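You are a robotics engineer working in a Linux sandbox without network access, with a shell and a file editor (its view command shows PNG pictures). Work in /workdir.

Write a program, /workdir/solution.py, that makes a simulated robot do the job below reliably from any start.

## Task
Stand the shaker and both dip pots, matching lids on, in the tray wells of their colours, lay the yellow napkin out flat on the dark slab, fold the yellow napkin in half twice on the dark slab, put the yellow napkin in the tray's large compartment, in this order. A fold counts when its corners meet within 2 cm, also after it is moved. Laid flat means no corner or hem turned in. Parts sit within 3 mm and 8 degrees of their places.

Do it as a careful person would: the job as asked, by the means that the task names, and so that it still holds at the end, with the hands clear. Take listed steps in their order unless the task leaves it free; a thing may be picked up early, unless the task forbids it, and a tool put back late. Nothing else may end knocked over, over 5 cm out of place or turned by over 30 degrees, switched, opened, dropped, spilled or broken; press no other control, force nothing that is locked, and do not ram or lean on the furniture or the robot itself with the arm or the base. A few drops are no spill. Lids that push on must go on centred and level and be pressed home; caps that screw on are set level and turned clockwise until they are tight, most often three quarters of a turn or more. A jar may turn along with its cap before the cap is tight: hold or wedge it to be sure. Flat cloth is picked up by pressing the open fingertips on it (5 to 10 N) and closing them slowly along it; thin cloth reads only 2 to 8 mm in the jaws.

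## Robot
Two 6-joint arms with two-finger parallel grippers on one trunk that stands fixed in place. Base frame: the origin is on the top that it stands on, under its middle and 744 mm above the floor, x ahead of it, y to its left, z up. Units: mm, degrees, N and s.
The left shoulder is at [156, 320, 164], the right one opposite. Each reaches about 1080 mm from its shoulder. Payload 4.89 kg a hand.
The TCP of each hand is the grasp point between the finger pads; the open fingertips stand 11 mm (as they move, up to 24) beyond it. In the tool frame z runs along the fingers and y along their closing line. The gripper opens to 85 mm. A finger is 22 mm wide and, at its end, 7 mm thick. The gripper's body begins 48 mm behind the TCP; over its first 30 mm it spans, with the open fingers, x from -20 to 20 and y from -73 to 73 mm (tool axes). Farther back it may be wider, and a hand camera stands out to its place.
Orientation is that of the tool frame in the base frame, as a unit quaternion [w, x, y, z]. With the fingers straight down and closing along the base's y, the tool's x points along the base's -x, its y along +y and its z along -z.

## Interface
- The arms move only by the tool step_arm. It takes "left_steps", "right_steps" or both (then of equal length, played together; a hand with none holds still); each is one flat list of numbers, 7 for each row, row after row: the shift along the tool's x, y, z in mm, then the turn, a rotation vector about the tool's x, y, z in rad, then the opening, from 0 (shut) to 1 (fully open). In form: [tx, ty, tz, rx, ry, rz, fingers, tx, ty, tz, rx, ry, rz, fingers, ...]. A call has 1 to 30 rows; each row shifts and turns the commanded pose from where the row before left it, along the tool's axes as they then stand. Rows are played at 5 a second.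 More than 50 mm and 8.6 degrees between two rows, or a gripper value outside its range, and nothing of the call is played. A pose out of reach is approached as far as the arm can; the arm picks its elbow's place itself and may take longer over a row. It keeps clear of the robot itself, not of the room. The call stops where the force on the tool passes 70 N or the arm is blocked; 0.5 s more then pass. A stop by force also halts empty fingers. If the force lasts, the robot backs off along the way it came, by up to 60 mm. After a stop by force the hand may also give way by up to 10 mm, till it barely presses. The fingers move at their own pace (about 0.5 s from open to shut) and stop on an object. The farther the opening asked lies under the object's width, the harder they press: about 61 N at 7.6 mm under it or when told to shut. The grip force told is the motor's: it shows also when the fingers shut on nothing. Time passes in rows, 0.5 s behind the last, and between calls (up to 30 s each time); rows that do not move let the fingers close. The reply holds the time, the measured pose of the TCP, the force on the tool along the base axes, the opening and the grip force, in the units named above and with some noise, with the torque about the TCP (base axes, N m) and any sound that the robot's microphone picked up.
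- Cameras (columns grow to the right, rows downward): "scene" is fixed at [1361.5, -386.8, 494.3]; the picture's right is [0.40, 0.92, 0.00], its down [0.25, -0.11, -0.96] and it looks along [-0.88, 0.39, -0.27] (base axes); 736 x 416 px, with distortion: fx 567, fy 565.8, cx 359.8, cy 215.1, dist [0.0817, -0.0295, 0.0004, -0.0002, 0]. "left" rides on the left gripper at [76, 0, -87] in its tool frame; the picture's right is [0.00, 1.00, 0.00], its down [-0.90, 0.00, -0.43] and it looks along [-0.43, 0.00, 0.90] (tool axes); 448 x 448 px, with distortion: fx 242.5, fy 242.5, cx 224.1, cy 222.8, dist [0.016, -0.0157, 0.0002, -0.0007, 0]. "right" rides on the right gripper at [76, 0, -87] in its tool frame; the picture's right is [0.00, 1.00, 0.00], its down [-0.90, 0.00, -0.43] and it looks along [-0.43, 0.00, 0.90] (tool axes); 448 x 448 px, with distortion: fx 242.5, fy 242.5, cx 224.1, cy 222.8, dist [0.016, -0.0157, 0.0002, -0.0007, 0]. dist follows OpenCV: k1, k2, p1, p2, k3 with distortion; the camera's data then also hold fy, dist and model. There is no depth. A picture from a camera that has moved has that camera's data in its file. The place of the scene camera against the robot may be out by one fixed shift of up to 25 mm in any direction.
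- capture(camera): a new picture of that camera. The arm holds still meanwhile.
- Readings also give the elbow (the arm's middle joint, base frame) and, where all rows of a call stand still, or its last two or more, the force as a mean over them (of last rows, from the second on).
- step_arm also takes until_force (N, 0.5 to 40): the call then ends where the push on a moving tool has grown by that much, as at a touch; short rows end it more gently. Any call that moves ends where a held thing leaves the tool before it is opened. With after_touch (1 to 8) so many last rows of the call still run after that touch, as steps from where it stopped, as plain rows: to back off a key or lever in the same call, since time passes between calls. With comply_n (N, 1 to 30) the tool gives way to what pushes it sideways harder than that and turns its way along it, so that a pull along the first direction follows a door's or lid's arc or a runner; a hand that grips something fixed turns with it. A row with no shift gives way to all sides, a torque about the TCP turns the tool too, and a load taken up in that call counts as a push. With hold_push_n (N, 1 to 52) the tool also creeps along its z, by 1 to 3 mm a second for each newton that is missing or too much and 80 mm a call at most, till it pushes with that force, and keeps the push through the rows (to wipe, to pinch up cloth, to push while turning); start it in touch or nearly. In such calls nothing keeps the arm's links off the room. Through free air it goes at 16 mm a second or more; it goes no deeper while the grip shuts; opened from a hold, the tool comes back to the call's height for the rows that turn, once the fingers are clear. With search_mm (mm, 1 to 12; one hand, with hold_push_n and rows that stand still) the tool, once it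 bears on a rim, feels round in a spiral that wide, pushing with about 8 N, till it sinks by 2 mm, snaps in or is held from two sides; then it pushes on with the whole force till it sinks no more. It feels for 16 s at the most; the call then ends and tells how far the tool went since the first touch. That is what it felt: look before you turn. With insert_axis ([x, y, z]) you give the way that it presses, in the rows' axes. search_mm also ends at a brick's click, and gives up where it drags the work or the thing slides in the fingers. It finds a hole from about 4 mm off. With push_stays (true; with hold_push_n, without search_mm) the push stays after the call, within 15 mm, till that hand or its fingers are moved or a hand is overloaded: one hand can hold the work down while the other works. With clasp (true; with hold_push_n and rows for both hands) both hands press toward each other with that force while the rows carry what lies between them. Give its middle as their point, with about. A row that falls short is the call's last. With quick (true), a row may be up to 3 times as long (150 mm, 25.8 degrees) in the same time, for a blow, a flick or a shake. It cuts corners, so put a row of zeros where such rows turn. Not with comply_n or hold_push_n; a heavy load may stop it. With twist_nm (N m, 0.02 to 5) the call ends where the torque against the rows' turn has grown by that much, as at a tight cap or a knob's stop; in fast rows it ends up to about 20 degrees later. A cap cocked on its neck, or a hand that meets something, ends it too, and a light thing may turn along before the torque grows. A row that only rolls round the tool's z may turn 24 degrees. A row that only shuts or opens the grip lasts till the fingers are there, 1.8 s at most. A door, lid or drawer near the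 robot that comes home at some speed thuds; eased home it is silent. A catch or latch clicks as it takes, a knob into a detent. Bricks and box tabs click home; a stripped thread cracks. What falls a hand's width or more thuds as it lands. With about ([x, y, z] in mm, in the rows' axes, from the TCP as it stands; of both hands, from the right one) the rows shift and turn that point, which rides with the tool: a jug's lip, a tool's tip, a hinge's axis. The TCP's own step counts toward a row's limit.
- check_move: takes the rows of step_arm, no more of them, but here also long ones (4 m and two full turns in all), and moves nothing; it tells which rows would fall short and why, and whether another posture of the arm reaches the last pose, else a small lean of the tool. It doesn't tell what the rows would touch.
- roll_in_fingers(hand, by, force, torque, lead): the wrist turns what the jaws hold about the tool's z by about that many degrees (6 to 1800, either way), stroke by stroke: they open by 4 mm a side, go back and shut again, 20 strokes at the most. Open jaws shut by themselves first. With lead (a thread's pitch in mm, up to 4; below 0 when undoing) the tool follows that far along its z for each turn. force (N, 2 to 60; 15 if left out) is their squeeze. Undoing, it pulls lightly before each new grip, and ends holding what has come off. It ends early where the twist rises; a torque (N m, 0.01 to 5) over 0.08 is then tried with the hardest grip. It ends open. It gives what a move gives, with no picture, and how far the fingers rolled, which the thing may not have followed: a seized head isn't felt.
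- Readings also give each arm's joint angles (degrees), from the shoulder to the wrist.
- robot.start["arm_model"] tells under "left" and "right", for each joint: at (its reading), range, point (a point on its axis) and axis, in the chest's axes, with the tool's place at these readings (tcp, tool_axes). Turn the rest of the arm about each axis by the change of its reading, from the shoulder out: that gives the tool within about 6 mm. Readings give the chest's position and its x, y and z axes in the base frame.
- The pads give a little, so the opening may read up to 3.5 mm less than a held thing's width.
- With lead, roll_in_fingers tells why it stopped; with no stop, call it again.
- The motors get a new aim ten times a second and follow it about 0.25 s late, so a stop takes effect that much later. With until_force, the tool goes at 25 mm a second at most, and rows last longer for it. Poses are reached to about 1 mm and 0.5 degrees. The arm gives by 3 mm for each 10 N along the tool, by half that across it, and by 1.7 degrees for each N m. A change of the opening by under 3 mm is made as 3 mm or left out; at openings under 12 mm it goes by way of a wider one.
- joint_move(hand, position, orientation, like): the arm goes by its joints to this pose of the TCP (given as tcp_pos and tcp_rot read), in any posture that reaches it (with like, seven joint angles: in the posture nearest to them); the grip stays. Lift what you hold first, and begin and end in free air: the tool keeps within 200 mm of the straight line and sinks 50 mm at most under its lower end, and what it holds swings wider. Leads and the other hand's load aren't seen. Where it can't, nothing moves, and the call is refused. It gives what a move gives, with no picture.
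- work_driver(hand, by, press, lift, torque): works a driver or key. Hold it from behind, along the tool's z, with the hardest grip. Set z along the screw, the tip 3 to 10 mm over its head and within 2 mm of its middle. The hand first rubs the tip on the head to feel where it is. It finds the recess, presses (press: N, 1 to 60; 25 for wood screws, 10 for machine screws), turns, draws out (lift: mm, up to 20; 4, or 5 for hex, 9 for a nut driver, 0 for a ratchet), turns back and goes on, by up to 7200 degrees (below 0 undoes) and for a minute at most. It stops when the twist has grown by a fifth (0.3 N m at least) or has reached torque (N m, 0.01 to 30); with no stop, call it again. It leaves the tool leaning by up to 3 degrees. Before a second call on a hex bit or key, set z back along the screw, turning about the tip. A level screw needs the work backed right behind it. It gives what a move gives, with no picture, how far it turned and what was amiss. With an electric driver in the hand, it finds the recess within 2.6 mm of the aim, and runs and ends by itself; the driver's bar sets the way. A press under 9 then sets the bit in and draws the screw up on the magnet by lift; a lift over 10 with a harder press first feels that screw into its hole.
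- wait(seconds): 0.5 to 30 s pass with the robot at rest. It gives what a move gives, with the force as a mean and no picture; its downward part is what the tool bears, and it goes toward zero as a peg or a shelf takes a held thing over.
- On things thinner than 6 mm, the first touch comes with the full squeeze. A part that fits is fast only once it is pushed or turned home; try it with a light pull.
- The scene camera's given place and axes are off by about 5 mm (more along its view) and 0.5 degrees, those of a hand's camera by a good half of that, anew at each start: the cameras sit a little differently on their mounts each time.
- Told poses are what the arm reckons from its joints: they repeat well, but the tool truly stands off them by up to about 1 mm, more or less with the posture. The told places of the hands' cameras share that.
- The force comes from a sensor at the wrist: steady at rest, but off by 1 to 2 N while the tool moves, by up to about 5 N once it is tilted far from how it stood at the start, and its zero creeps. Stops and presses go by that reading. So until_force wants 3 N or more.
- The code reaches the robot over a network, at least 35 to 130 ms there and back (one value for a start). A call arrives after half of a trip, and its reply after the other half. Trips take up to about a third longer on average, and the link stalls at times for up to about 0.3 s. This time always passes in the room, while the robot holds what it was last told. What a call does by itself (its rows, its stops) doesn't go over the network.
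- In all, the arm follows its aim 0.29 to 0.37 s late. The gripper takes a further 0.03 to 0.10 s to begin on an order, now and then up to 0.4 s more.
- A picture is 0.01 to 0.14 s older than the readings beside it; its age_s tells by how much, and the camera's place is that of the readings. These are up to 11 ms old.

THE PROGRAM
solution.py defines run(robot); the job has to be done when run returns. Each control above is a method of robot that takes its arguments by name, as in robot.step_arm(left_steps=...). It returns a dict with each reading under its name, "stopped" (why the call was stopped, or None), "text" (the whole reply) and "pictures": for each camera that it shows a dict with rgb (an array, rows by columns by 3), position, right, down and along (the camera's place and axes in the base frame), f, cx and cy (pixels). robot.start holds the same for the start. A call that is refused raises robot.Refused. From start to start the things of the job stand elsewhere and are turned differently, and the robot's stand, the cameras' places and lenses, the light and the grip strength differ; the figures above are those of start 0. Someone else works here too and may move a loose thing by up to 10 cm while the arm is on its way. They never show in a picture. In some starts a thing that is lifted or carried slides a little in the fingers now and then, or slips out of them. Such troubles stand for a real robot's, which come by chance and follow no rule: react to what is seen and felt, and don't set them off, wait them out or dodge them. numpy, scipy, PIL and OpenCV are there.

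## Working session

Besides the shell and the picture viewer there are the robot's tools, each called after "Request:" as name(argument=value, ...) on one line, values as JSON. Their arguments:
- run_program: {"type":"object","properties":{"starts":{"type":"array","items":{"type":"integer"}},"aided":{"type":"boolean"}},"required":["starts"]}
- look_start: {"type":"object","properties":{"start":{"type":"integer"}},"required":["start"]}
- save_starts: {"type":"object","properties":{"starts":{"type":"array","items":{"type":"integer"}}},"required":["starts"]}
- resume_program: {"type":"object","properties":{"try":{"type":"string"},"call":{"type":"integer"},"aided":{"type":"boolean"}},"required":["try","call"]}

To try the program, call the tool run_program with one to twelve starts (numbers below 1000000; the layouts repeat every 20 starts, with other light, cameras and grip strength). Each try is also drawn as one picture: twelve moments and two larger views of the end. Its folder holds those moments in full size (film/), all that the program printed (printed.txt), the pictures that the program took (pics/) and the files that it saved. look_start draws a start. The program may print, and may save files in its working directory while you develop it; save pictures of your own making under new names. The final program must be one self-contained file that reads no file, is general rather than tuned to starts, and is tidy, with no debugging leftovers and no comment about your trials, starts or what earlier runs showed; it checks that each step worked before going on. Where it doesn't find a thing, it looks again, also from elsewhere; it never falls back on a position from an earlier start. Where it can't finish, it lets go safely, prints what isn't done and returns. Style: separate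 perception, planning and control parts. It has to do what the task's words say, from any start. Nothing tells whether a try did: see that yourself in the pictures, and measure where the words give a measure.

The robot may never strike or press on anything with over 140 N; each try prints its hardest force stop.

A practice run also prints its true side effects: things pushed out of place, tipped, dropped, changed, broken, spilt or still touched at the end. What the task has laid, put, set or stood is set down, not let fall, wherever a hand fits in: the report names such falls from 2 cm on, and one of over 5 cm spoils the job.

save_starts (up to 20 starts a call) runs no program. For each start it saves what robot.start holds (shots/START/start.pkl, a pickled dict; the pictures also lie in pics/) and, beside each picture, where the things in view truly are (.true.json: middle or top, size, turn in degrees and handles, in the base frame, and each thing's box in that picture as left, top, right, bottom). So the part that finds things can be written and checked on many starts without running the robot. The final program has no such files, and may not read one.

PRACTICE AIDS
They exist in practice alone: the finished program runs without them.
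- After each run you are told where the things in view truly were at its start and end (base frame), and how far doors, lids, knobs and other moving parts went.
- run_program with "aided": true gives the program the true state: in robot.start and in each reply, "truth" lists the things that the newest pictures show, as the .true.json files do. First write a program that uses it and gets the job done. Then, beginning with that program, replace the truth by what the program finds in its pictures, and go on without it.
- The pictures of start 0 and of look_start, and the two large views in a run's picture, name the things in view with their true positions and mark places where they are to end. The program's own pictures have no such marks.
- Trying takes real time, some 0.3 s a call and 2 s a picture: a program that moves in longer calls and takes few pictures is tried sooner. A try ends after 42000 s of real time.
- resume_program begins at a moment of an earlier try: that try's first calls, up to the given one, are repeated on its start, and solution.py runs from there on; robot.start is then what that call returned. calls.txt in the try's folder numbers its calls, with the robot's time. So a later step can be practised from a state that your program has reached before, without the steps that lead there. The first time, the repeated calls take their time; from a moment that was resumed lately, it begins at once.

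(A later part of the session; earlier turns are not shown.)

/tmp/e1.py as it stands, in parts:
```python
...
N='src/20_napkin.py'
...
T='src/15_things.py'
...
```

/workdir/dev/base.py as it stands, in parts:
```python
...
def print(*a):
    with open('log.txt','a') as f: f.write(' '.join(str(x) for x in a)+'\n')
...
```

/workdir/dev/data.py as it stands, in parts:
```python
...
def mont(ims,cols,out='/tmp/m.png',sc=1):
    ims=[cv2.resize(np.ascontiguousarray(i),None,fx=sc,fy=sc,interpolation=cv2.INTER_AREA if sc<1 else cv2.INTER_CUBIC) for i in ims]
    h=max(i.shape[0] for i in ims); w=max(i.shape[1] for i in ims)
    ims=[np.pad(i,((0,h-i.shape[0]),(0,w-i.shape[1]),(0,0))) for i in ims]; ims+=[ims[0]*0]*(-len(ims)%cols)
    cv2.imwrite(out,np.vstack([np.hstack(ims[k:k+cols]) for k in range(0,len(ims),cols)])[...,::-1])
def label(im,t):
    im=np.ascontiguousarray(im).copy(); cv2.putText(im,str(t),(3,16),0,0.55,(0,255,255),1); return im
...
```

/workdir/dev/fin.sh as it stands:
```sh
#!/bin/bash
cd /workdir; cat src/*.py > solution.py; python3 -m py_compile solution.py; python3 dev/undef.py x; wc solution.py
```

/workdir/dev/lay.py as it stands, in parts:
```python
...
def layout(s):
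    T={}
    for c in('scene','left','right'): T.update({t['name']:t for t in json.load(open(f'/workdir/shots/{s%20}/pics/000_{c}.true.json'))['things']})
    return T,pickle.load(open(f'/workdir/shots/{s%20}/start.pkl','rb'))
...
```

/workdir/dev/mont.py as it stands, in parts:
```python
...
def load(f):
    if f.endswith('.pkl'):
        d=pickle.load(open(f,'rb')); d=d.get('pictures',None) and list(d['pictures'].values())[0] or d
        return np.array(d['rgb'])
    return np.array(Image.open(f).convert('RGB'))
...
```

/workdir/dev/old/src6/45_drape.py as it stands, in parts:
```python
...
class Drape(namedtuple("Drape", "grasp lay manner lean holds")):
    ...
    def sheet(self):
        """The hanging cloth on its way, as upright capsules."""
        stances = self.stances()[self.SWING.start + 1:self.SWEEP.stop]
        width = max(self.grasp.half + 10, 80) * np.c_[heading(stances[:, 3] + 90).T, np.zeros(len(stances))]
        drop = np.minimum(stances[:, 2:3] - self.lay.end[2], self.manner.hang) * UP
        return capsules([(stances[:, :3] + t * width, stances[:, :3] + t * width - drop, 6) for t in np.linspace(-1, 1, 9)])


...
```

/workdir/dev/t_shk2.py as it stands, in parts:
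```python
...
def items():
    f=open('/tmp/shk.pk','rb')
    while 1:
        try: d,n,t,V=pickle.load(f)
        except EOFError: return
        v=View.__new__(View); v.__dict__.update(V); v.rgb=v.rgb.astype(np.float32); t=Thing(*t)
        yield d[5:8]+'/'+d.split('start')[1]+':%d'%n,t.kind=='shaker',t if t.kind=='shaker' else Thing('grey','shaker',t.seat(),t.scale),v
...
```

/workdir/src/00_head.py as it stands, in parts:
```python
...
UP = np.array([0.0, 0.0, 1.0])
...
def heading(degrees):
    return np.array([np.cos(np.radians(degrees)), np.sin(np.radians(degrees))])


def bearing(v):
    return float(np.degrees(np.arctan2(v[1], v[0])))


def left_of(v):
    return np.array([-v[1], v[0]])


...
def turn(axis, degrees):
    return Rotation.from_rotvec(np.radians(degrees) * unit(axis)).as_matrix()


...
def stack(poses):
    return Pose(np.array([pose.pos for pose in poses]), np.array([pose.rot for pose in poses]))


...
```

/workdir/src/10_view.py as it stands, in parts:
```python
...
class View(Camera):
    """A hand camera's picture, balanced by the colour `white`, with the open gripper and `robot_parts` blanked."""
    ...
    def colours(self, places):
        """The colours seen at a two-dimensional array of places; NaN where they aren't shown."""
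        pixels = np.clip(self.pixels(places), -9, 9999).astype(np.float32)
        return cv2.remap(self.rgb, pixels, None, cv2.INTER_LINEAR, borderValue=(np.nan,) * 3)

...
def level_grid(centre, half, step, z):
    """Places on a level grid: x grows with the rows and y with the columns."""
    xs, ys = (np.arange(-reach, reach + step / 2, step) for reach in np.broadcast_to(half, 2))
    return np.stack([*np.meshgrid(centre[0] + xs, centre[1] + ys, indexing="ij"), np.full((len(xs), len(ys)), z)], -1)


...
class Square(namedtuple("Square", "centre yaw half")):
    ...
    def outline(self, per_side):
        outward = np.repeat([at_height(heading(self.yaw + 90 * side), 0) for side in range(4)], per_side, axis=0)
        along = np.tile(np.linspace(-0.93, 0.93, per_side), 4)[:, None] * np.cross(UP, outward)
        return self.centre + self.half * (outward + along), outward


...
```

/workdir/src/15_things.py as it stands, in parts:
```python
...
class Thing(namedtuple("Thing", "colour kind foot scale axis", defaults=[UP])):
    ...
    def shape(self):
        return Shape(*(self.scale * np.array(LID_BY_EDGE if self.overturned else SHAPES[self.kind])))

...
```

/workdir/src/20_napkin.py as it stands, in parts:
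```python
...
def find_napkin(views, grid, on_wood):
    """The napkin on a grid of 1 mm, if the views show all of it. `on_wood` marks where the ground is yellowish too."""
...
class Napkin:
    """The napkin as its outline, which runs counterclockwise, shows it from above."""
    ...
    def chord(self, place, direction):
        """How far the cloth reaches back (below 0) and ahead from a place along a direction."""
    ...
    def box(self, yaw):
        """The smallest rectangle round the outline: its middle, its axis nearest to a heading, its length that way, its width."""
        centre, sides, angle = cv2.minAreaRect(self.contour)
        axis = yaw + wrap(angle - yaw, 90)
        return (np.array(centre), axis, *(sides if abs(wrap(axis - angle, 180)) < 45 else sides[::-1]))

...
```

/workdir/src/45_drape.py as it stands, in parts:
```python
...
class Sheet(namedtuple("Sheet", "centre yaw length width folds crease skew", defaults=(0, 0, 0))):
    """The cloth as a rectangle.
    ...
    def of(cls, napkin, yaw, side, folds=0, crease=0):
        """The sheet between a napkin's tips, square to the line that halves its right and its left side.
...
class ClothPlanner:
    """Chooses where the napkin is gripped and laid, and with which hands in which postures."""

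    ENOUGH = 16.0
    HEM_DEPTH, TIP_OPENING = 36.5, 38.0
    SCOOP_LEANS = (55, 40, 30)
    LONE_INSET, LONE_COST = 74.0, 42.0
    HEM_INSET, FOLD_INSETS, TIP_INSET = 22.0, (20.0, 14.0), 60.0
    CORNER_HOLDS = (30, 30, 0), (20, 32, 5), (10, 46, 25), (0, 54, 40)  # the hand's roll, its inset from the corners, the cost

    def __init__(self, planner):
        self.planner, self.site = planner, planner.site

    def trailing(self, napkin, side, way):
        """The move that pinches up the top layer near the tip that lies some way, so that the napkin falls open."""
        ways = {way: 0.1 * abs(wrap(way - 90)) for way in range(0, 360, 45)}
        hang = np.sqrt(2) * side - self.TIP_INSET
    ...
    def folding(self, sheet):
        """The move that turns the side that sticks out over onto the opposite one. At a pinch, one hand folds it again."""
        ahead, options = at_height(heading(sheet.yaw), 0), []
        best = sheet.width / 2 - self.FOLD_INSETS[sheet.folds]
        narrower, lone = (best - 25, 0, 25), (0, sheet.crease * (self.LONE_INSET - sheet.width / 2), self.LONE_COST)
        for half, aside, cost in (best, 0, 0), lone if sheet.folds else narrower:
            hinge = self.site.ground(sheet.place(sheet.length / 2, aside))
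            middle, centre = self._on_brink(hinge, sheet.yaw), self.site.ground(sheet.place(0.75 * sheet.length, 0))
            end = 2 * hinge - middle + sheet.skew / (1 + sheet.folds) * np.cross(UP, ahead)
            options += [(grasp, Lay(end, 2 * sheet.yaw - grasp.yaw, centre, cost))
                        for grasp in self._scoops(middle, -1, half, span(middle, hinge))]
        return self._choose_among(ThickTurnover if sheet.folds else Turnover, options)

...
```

```bash
cd /workdir && cat > dev/an56.py <<'EOF'
import sys; sys.path.insert(0,'dev'); from data import *
globals().update(src()); O={**pickle.load(open('dev/o55a.pk','rb')),**pickle.load(open('dev/o55b.pk','rb'))}; A=[]
for s,seq in O.items():
    if len(seq)!=5: continue
    fl,h0,h1,q0,q1=[Napkin(o) for _,o in seq]; side=1.016*fl.area**.5+2; cr=int(np.sign(h1.centre[1]-h0.centre[1]))
    sh=Sheet.of(h1,0,side,1,cr)
    def far(n):
        o=n.outline; m=o[:,0]<h1.outline[:,0].min()+35; v=-cr*o[m,1]; k=-cr*o[:,1]>v.max()-35; return np.array([v.min(),v.max(),-o[k,0].min()])
    g=far(q0)-far(h1); A.append([-cr*sh.skew,*g,cr])
    print(s,'%+d'%cr,'skew to open %5.1f | crease side grows %5.1f  open side grows %5.1f  end grows %5.1f'%(-cr*sh.skew,-g[0],g[1],g[2]))
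A=np.array(A); print(A.mean(0).round(1),A.std(0).round(1))
EOF
python3 dev/an56.py | sort -k6 -n; cat > dev/an57.py <<'EOF'
import sys; sys.argv=['x',*'040 041 042 043 044 046 047 048 053'.split()]; sys.path.insert(0,'dev')
from an43 import *
A=[]
for l in L:
    f1,a,f2,b,st=l['R']; O=np.array(a['outline']); O=np.stack([O,(O+np.roll(O,-1,0))/2],1).reshape(-1,2); yaw=a['slab'][1]; v=l['M'][:,1]
    cr=int(-np.sign(v[:2]@heading(yaw+90))); sh=Sheet.of(Napkin(O),yaw,a['side'],1,cr)
    way=np.array(f2['lay']['end'])-f2['grasp']['middle']; applied=-cr*way[:2]@heading(sh.yaw+90); p=l['P']
    A.append([-cr*sh.skew,applied,cr,f2['leans'][1],p[2,2:,1].mean(),p[4,2:,1].mean(),p[4,2:,0].mean(),p[1,0,1],p[1,1,1]])
A=np.array(A); print(len(A),A.mean(0),A.std(0))
for k,n in((4,'after fold'),(5,'in tray')):
    X=np.c_[np.ones(len(A)),A[:,0],A[:,2],A[:,3]/10]; y=A[:,k]-A[:,1]; c=np.linalg.lstsq(X,y,rcond=None)[0]; r=y-X@c; print(n,'const,skew,crease,lean/10',*c.round(2),'+-',*(r.std()*np.diag(np.linalg.inv(X.T@X))**.5).round(2),'sd',r.std().round(1),'now: mean %.1f sd %.1f'%((y+.5*A[:,0]).mean(),(y+.5*A[:,0]).std()))
EOF
python3 dev/an57.py; python3 dev/an43.py 040 041 042 043 044 046 047 048 053
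```

```text
16199 -1 skew to open -13.4 | crease side grows  -1.2  open side grows   9.0  end grows  19.4
15189 -1 skew to open -11.4 | crease side grows   1.3  open side grows   1.2  end grows   2.4
17109 -1 skew to open -11.2 | crease side grows -10.5  open side grows  16.0  end grows   3.3
17194 -1 skew to open -10.8 | crease side grows   5.3  open side grows  -0.8  end grows   1.2
16178 -1 skew to open  -6.2 | crease side grows   0.4  open side grows   8.3  end grows   5.6
15126 -1 skew to open  -4.6 | crease side grows   9.1  open side grows  -0.4  end grows   4.3
16136 +1 skew to open  -3.1 | crease side grows   2.8  open side grows  -0.1  end grows   5.8
15168 -1 skew to open  -1.2 | crease side grows  -1.2  open side grows   8.4  end grows   9.3
17236 +1 skew to open  -0.9 | crease side grows  -0.3  open side grows   1.8  end grows   9.0
17003 +1 skew to open  -0.7 | crease side grows   0.9  open side grows   1.9  end grows   8.5
[ 4.1 -5.2  2.3  7.5  0. ] [8.4 5.5 4.3 4.9 1. ]
17151 +1 skew to open   0.6 | crease side grows   1.7  open side grows   0.7  end grows  13.2
15042 +1 skew to open   1.8 | crease side grows   2.3  open side grows   1.2  end grows   0.2
15231 -1 skew to open   2.8 | crease side grows   3.8  open side grows   2.4  end grows   4.9
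15063 +1 skew to open   4.2 | crease side grows   6.6  open side grows   0.6  end grows   8.9
16073 +1 skew to open   4.8 | crease side grows   6.7  open side grows   7.5  end grows  16.0
16052 -1 skew to open   5.7 | crease side grows  14.0  open side grows  -7.9  end grows  10.4
15210 +1 skew to open   5.9 | crease side grows   6.5  open side grows   1.5  end grows  14.0
16021 -1 skew to open   6.9 | crease side grows  10.9  open side grows  -3.0  end grows   8.7
17024 +1 skew to open   7.4 | crease side grows   1.8  open side grows   0.5  end grows   1.5
17213 +1 skew to open   7.6 | crease side grows  20.0  open side grows  -0.4  end grows   6.6
17130 +1 skew to open   8.3 | crease side grows   5.6  open side grows   0.5  end grows   2.3
16115 -1 skew to open   8.4 | crease side grows   5.1  open side grows   4.5  end grows   7.8
17066 -1 skew to open   8.9 | crease side grows   3.8  open side grows  -0.5  end grows   4.3
15105 -1 skew to open   9.6 | crease side grows   5.1  open side grows   2.6  end grows   7.2
15021 -1 skew to open   9.9 | crease side grows  11.5  open side grows  -2.0  end grows  17.7
16228 -1 skew to open  11.3 | crease side grows  10.0  open side grows   0.9  end grows  16.4
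15147 +1 skew to open  11.9 | crease side grows   9.9  open side grows   2.0  end grows   7.0
16094 -1 skew to open  14.8 | crease side grows   1.1  open side grows   4.8  end grows   2.8
17160 +1 skew to open  15.0 | crease side grows   3.7  open side grows   7.7  end grows   3.8
16000 +1 skew to open  15.1 | crease side grows  12.2  open side grows  -0.0  end grows   3.9
16202 +1 skew to open  16.0 | crease side grows   7.5  open side grows   0.8  end grows   7.7
15000 +1 skew to open  16.5 | crease side grows   9.5  open side grows   2.5  end grows   5.8
93 [ 2.7  3.  -0.1 13.2  1.6  0.5  0.1  1.1  0.1] [ 6.9  6.3  1.  16.6  4.2 11.6  8.9  5.8  4.2]
after fold const,skew,crease,lean/10 0.78 -0.7 -0.54 -0.2 +- 0.51 0.05 0.41 0.25 sd 3.5 now: mean 0.0 sd 3.8
in tray const,skew,crease,lean/10 0.35 -0.77 -0.49 -0.62 +- 1.62 0.17 1.33 0.79 sd 11.3 now: mean -1.1 sd 11.5
93
f1  low  -1.9±3.5   0.9±5.7   5.1±3.7 | up  -3.3±3.8   1.0±5.1   2.8±2.9 | inner   0.0±0.0   0.8±4.4  -2.1±5.0 | outer   0.0±0.0   0.6±4.7   0.2±2.0
a   low  -2.1±3.4   1.1±5.8   5.1±3.7 | up   0.6±4.2   0.1±4.2   7.5±4.8 | inner   0.0±0.0   2.0±13.3  -9.2±6.6 | outer   0.0±0.0   3.0±13.3 -11.6±5.3
f2  low  -0.8±3.9   1.1±5.9   1.7±1.9 | up   3.3±4.3  -1.4±4.1  -3.4±3.8 | inner   2.8±7.3   0.4±5.1   1.0±1.9 | outer  -1.3±5.8   2.9±6.2   6.1±3.8
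b   low  -0.7±4.2   2.5±5.1   4.3±3.9 | up   5.3±4.3  -2.8±4.6  -3.3±4.4 | inner   2.2±6.9   0.8±4.9   1.7±2.7 | outer  -3.9±5.8   6.0±6.2   9.3±5.7
in  low  -0.9±12.7  -2.6±25.0   3.0±3.0 | up   5.0±4.8  -0.7±4.3  -3.4±3.9 | inner   3.0±13.7   1.4±23.4   1.5±3.6 | outer  -2.8±7.7  -0.5±6.6   8.0±4.9
b-f2 low   0.1±0.8   1.4±2.2   2.6±3.6 | up   2.0±2.4  -1.3±2.1   0.1±1.8 | inner  -0.7±1.7   0.4±1.4   0.7±2.3 | outer  -2.5±2.7   3.1±3.2   3.3±4.1
in-f2 low  -0.1±12.5  -3.8±25.8   1.3±2.6 | up   1.6±3.2   0.7±2.7  -0.1±2.4 | inner   0.2±10.9   1.1±23.2   0.6±2.8 | outer  -1.5±6.1  -3.4±6.0   1.9±4.3
```

```bash
cd /workdir && cat > dev/c054.txt <<'EOF'
15042 [[384,416,4],[377,424,20],[381,414,6],[381,414,5]]
15063 [[292,350,7],[293,345,6],[296,347,3],[297,351,7]]
15084 [[288,450,2],[300,453,9],[294,458,3],[295,451,3]]
15105 [[578,499,0],[572,505,2],[571,508,2],[567,505,3]]
15126 [[444,356,-3],[449,361,0],[453,360,1],[450,360,3]]
15147 [[229,298,3],[231,290,-2],[231,297,7],[223,301,4]]
15168 [[305,536,2],[317,551,4],[321,552,12],[312,553,3]]
15189 [[213,539,1],[221,536,9],[219,542,-3],[219,542,-2]]
15210 [[173,329,6],[173,326,3],[173,332,11],[166,335,8]]
15231 [[427,569,2],[422,574,4],[421,569,11],[425,571,2]]
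15021 [[371,432,3],[378,430,5],[388,435,5],[387,435,11]]
EOF
cat > dev/an58.py <<'EOF'
import sys,json,glob,re; sys.path.insert(0,'dev'); from data import *
globals().update(src()); A=[]; O={**pickle.load(open('dev/o55a.pk','rb')),**pickle.load(open('dev/o55b.pk','rb'))}
for run in('054','057','058'):
  for l in open('dev/c%s.txt'%run):
    s,C=l.split(None,1); C=np.array(eval(C),float); d='runs/%s_start%s'%(run,s); seq=O[int(s)]
    if len(seq)!=5: continue
    cr=int(np.sign(seq[2][1][:,1].mean()-seq[1][1][:,1].mean())); chir=cr
    f=sorted(glob.glob(d+'/pics/*.png'),key=lambda f:int(os.path.basename(f).split('_')[0]))[-1]
    j=json.load(open(f[:-3]+'json')); j['rgb']=cv2.imread(f)[...,::-1]; g=level_grid(C.mean(0)[:2],250,1,C[:,2].mean()); n=find_napkin([View(j)],g,np.ones(g.shape[:2],bool))
    if n is None: continue
    dd=C.mean(0)[:2]-n.centre; u=heading(n.box(bearing(dd)-45*chir)[1]); X=C@np.array([[*u,0],[*(chir*left_of(u)),0],[0,0,1]]).T
    o=max(([(i+k*w)%4 for k in range(4)] for i in range(4) for w in(1,-1)),key=lambda o:X[o,2]@[-3,-1,1,3]); x=X[o]; P=np.array([x[1]-x[0],x[2]-x[3],x[2]-x[1],x[3]-x[0]]); A.append(P)
    D=np.linalg.norm(C-C[:,None],axis=2).max()
    if D>15: print(s,'%+d %.1f'%(cr,D),*['%s %d,%d,%d'%(n,*np.round(p)) for n,p in zip(('low','up','inner','outer'),P)])
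print(len(A),np.mean(A,0).round(1).tolist(),np.std(A,0).round(1).tolist())
EOF
python3 dev/an58.py; cat >> dev/an57.py <<'EOF'
X=np.c_[np.ones(len(A)),A[:,0],A[:,1]]; y=A[:,4]; c=np.linalg.lstsq(X,y,rcond=None)[0]; r=y-X@c; print('joint const,skew,applied',*c.round(2),'+-',*(r.std()*np.diag(np.linalg.inv(X.T@X))**.5).round(2),r.std().round(1))
k=abs(A[:,5])<20; y=A[k,5]; X=X[k]; c=np.linalg.lstsq(X,y,rcond=None)[0]; r=y-X@c; print('tray  const,skew,applied',*c.round(2),'+-',*(r.std()*np.diag(np.linalg.inv(X.T@X))**.5).round(2),r.std().round(1))
EOF
python3 dev/an57.py | tail -2
```

```text
15042 +1 19.2 low 2,-3,1 up 10,4,-14 inner 0,0,1 outer -8,-7,16
15168 -1 24.7 low 3,-18,-1 up 4,-2,-8 inner -8,17,2 outer -9,1,9
15021 -1 18.1 low 7,2,2 up 1,0,-6 inner 10,-5,0 outer 16,-3,8
16000 +1 20.6 low 9,-18,0 up 3,1,-1 inner -15,10,3 outer -9,-10,4
16021 -1 15.1 low 7,-3,2 up 2,-1,-3 inner 5,-6,0 outer 10,-8,5
16073 +1 19.1 low 1,-4,2 up 11,-4,-3 inner 12,-10,1 outer 2,-10,6
17160 +1 15.8 low 5,-5,1 up 5,-3,-1 inner -10,0,2 outer -10,-2,4
17194 -1 23.4 low 9,2,-2 up 0,-6,-2 inner 3,-22,2 outer 12,-14,2
17213 +1 20.8 low 0,-4,6 up 8,-3,-2 inner 9,-14,0 outer 1,-15,8
31 [[2.0, -2.4, 2.1], [4.2, -0.3, -3.7], [2.1, -2.3, 1.5], [-0.1, -4.4, 7.3]] [[3.5, 5.1, 2.4], [3.6, 2.9, 3.6], [6.1, 6.9, 1.7], [6.7, 5.1, 3.3]]
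joint const,skew,applied 0.41 -0.99 1.33 +- 0.42 0.24 0.27 3.5
tray  const,skew,applied -1.33 -0.96 1.19 +- 0.47 0.27 0.29 3.9
```

```bash
cd /workdir && cat > dev/an59.py <<'EOF'
import sys; sys.path.insert(0,'dev'); from data import *
globals().update(src()); O={**pickle.load(open('dev/o55a.pk','rb')),**pickle.load(open('dev/o55b.pk','rb'))}; A=[]
for s,seq in O.items():
    if len(seq)!=5: continue
    fl,h0,h1,q0,q1=[Napkin(o) for _,o in seq]; cr=int(np.sign(h1.centre[1]-h0.centre[1])); c,y,_,w=fl.box(0); u=heading(y); v=left_of(u); o=[]
    for k in(-1,1):
        p=c+k*(w/2-22)*v-70*u; a=fl.chord(p,u)+p@u; b=h0.chord(p,u)+p@u; o.append([a[1]-a[0],a[1]-(233-(p-(p@u)*u)[0])/u[0],a[0]-b[0],b[1]-a[0]])
    o=np.array(o); A.append(o); print(s,'%+d'%cr,'yaw %4.1f w %d'%(y,w),*['%s %3.0f %3.0f'%(n,*x) for n,x in zip(('| len','| out','| far grows','| crease at'),o.T)],'<<' if s in(15168,16000,17194) else '')
EOF
python3 dev/an59.py; python3 - <<'EOF'
import sys,json; sys.path.insert(0,'/workdir/dev'); from data import *; from lay import layout
globals().update(src()); ims=[]
for r,s,ns in(('054',15168,('373_right','393_right','421_right')),('057',16000,('334_right','354_right','379_left')),('058',17194,('395_right','415_right','440_right'))):
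    sl=layout(s%20)[0]['dark slab']; S=np.array(sl['top'],float)
    for n in ns:
        f='/workdir/runs/%s_start%d/pics/%s.png'%(r,s,n); j=json.load(open(f[:-3]+'json')); j['rgb']=cv2.imread(f)[...,::-1]; v=View(j); g=level_grid(S[:2],400,1,S[2]+3); c=find_napkin([v],g,np.zeros(g.shape[:2],bool)).centre
        g=level_grid((0,0),185,1/1.1,0)@turn(UP,sl['yaw']).T+[*c,S[2]+3]; ims.append(label(np.nan_to_num(v.colours(g)).clip(0,255).astype(np.uint8),'%d %s'%(s,n)))
mont(ims,3)
EOF
```

```text
15000 +1 yaw  0.4 w 330 | len 323 324 | out  27  24 | far grows  15  12 | crease at 146 146 
15021 -1 yaw -0.4 w 322 | len 325 322 | out  23  20 | far grows  -6   0 | crease at 163 159 
15042 +1 yaw -0.3 w 332 | len 316 329 | out   8  16 | far grows  12   1 | crease at 152 161 
15063 +1 yaw  0.1 w 326 | len 326 324 | out  25  27 | far grows   9   9 | crease at 147 151 
15105 -1 yaw -2.2 w 330 | len 318 312 | out   8  14 | far grows  -3   5 | crease at 160 154 
15126 -1 yaw -1.4 w 322 | len 307 321 | out  11  25 | far grows  -2   5 | crease at 152 149 
15147 +1 yaw  0.2 w 320 | len 316 315 | out  23  22 | far grows   6   6 | crease at 150 145 
15168 -1 yaw -0.1 w 319 | len 318 319 | out  16  18 | far grows   1   2 | crease at 154 152 <<
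15189 -1 yaw  0.4 w 323 | len 318 317 | out  24  22 | far grows   6   8 | crease at 150 146 
15210 +1 yaw  0.6 w 322 | len 320 320 | out  23  20 | far grows   5   5 | crease at 152 148 
15231 -1 yaw -0.1 w 325 | len 324 323 | out  20  23 | far grows   0  11 | crease at 151 148 
16000 +1 yaw  0.3 w 325 | len 321 323 | out  24  20 | far grows   7   2 | crease at 154 159 <<
16021 -1 yaw -0.2 w 323 | len 318 318 | out  24  23 | far grows   2   8 | crease at 151 148 
16052 -1 yaw -1.7 w 330 | len 321 317 | out  19  25 | far grows   1   9 | crease at 157 151 
16073 +1 yaw -0.2 w 321 | len 315 319 | out  15  16 | far grows  -1   0 | crease at 155 150 
16094 -1 yaw -0.4 w 329 | len 314 318 | out   8  16 | far grows   4  10 | crease at 156 150 
16115 -1 yaw -0.3 w 323 | len 312 316 | out  13  20 | far grows  -1   4 | crease at 153 150 
16136 +1 yaw -1.0 w 323 | len 319 317 | out  21  22 | far grows   0   1 | crease at 151 151 
16178 -1 yaw  0.3 w 325 | len 307 319 | out   9  12 | far grows   5   2 | crease at 151 155 
16199 -1 yaw  1.0 w 325 | len 320 325 | out  17  15 | far grows  -1  -4 | crease at 160 161 
16202 +1 yaw  1.0 w 322 | len 315 322 | out  15  17 | far grows   4   1 | crease at 154 150 
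16228 -1 yaw -0.2 w 321 | len 322 317 | out  18  17 | far grows  -5  -2 | crease at 156 158 
17003 +1 yaw  0.2 w 324 | len 326 326 | out  26  27 | far grows   3   5 | crease at 151 154 
17024 +1 yaw -0.3 w 334 | len 317 329 | out  17  26 | far grows  14  11 | crease at 149 151 
17066 -1 yaw -1.8 w 321 | len 313 318 | out  14  24 | far grows   1   6 | crease at 154 148 
17109 -1 yaw  0.3 w 324 | len 321 321 | out  18  17 | far grows   8   7 | crease at 149 148 
17130 +1 yaw  0.4 w 323 | len 318 321 | out  20  21 | far grows   4   5 | crease at 155 149 
17151 +1 yaw -0.3 w 317 | len 317 315 | out  22  24 | far grows   0   5 | crease at 151 148 
17160 +1 yaw  1.0 w 327 | len 321 325 | out  22  18 | far grows   2  -4 | crease at 160 160 
17194 -1 yaw -0.2 w 321 | len 315 321 | out  21  23 | far grows   1  -1 | crease at 159 157 <<
17213 +1 yaw  0.3 w 321 | len 318 316 | out  22  20 | far grows   5   5 | crease at 150 144 
17236 +1 yaw  0.9 w 322 | len 323 320 | out  26  24 | far grows   3   4 | crease at 152 154 
```

View /tmp/m.png

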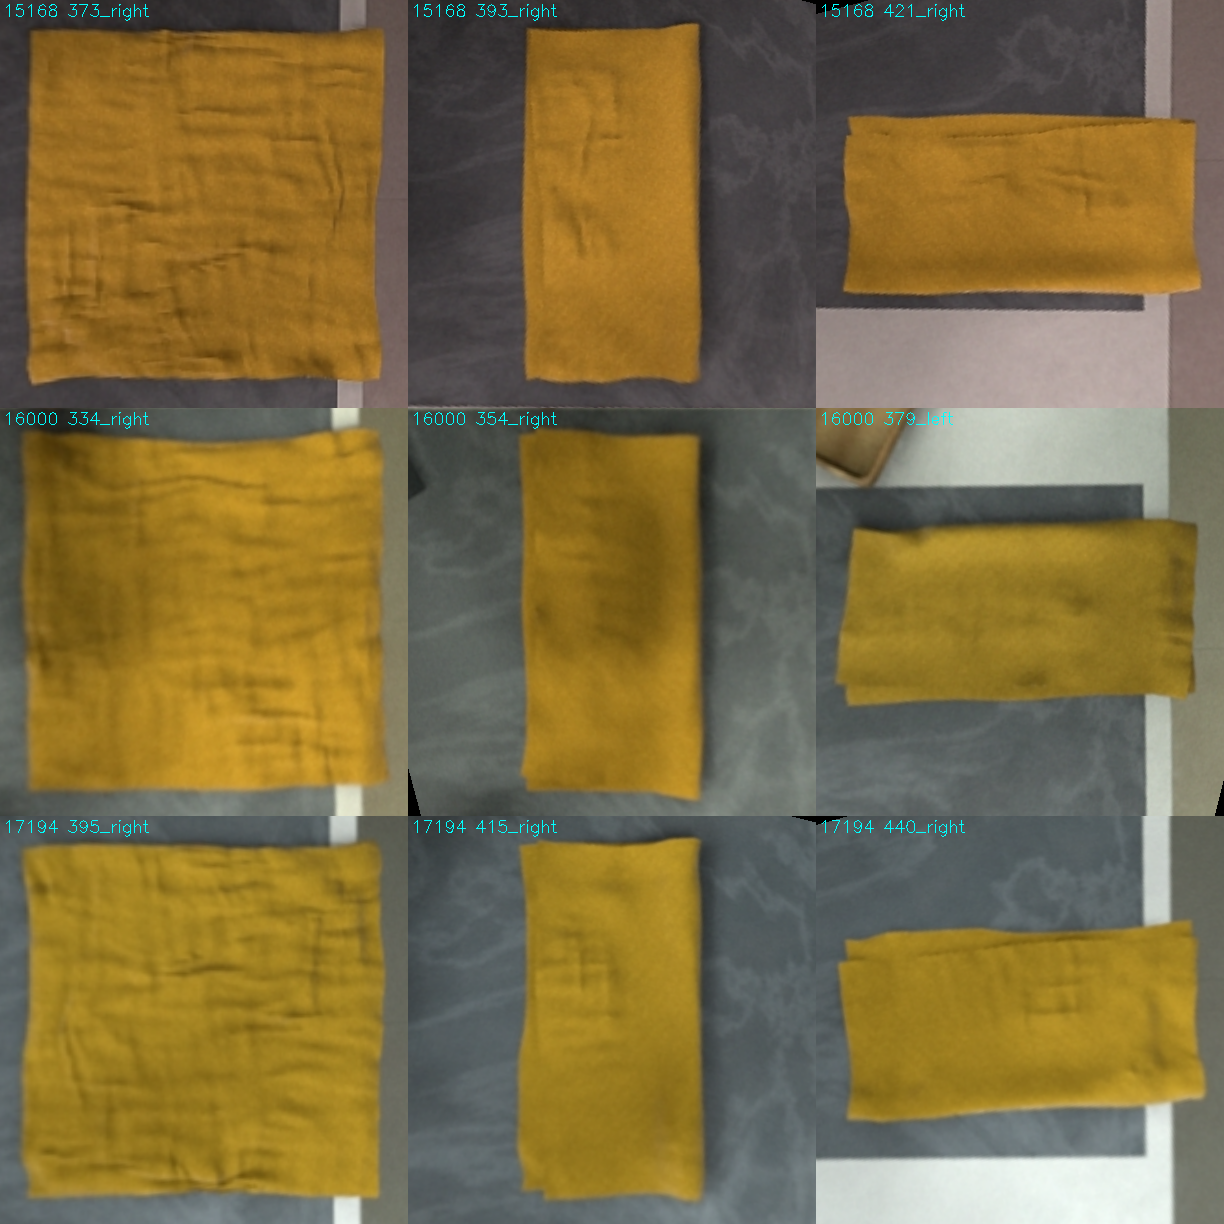

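```bash
cd /workdir && cat > dev/an60.py <<'EOF'
"""fold 1: true overshoot of each corner, re-aimed by today's planner"""
import sys,glob,json
exec(''.join(open(f).read() for f in sorted(glob.glob('/workdir/src/*.py'))))
np.set_printoptions(linewidth=200,suppress=True,precision=2); A=[]; N=[]
for d in sorted(glob.glob('/workdir/runs/0[45]*/rec.jsonl')):
    R=[json.loads(l) for l in open(d)]
    for p,r in zip(R,R[1:]):
        if r['tag']!='f1' or not r.get('held') or 'Cd' not in r: continue
        C0,C1=np.array(r['C0']),np.array(r['C1']); yaw=r['slab'][1]; O=np.array(p['outline']); O=np.stack([O,(O+np.roll(O,-1,0))/2],1).reshape(-1,2); nap=Napkin(O); sh=Sheet.of(nap,yaw,p['side']); M=turn(UP,sh.yaw); X0,X1,Xd=C0@M,C1@M,np.array(r['Cd'])@M
        now=2*(sh.centre@M[:2,0])-np.array(r['grasp']['middle'])@M[:,0]+4.5-.23*r['leans'][1]; Pd=np.array(r['Pd'])@M; then=Pd[:,0].mean()
        near=np.argsort(-X0[:,0])[:2]; far=np.argsort(X0[:,0])[:2]; near=near[np.argsort(X0[near,1])]; far=far[np.argsort(X0[far,1])]
        for k in(0,1): A.append([X1[far[k],0]-X1[near[k],0]+then-now,r['leans'][1],k,near[k],far[k],X1[far[k],0]-X0[far[k],0],X0[near[k],0]-X0[far[k],0],X0[near[k],2]-r['slab'][0][2],then-now,sh.length]); N.append(d[14:-10])
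A=np.array(A); y=A[:,0]; print(len(A),np.percentile(y,[1,3,5,10,25,50,75,90,95,97,99]))
for l in np.unique(A[:,1]): k=(A[:,1]==l)&(abs(y)<30); print('lean',l,k.sum(),y[k].mean().round(1),y[k].std().round(1),np.sort(y[k])[[0,1,-2,-1]].round())
for n,a in zip(N,A):
    if 11<abs(a[0])<40: print(n,a.round().astype(int))
EOF
python3 dev/an60.py
```

```text
230 [-53.86 -46.79 -12.71  -8.17  -2.61   0.8    4.83   7.94   9.64  10.72  16.08]
lean -10.0 14 1.4 7.3 [-12.  -7.  10.  18.]
lean 0.0 10 -1.6 5.0 [-9. -9.  4.  6.]
lean 10.0 33 0.4 5.6 [-15. -12.   9.  12.]
lean 25.0 85 0.3 5.1 [-15. -12.   9.  10.]
lean 40.0 79 1.9 6.5 [-25. -13.  16.  16.]
040_start2663 [ 12  40   0   0   3   0 319 -14   0 323]
040_start2667 [-13  40   1   0   1  -2 322  -1   0 321]
041_start2715 [-12  25   1   2   3  -6 325  -4  -2 317]
043_start3142 [ 12  10   0   2   1   0 313 -16  -1 321]
044_start3430 [-25  40   0   3   2  -2 328  -4   0 319]
046_start5040 [ 38 -10   0   0   3   1 316 -15   6 324]
046_start5074 [-15  10   0   2   1  -7 315 -14   5 320]
046_start5368 [ 16  40   0   0   3   0 291  -8   2 310]
046_start5368 [ 16  40   1   1   2  -1 289 -12   2 310]
046_start5738 [-15  25   0   2   1   0 311 -17   6 321]
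046_start5738 [ 12  40   0   2   1  14 309 -15   1 312]
047_start6000 [ 18 -10   0   2   1   1 312 -15   1 320]
048_start6260 [-12 -10   1   0   1  -8 316  -3   1 319]
048_start6686 [-12  10   1   2   3  -8 324  -3   1 316]
```

```bash
cd /workdir && python3 - <<'EOF'
p='src/45_drape.py'; s=open(p).read()
old="sheet.skew / (1 + sheet.folds) * np.cross(UP, ahead)"; assert old in s; s=s.replace(old,"self.SKEW_SHARES[sheet.folds] * sheet.skew * np.cross(UP, ahead)")
old="    CORNER_HOLDS = "; assert s.count(old)==1; s=s.replace(old,"    SKEW_SHARES = (1.0, 0.75)  # how much of a sheet's skew the first and the second fold follow\n"+old)
open(p,'w').write(s)
EOF
dev/fin.sh; mkdir -p dev/old/src27 && cp src/*.py dev/old/src27/; diff <(cat dev/old/src26/*.py) solution.py
```

```text
  2515  16110 132621 solution.py
1466a1467
>     SKEW_SHARES = (1.0, 0.75)  # how much of a sheet's skew the first and the second fold follow
1516c1517
<             end = 2 * hinge - middle + sheet.skew / (1 + sheet.folds) * np.cross(UP, ahead)
---
>             end = 2 * hinge - middle + self.SKEW_SHARES[sheet.folds] * sheet.skew * np.cross(UP, ahead)
```

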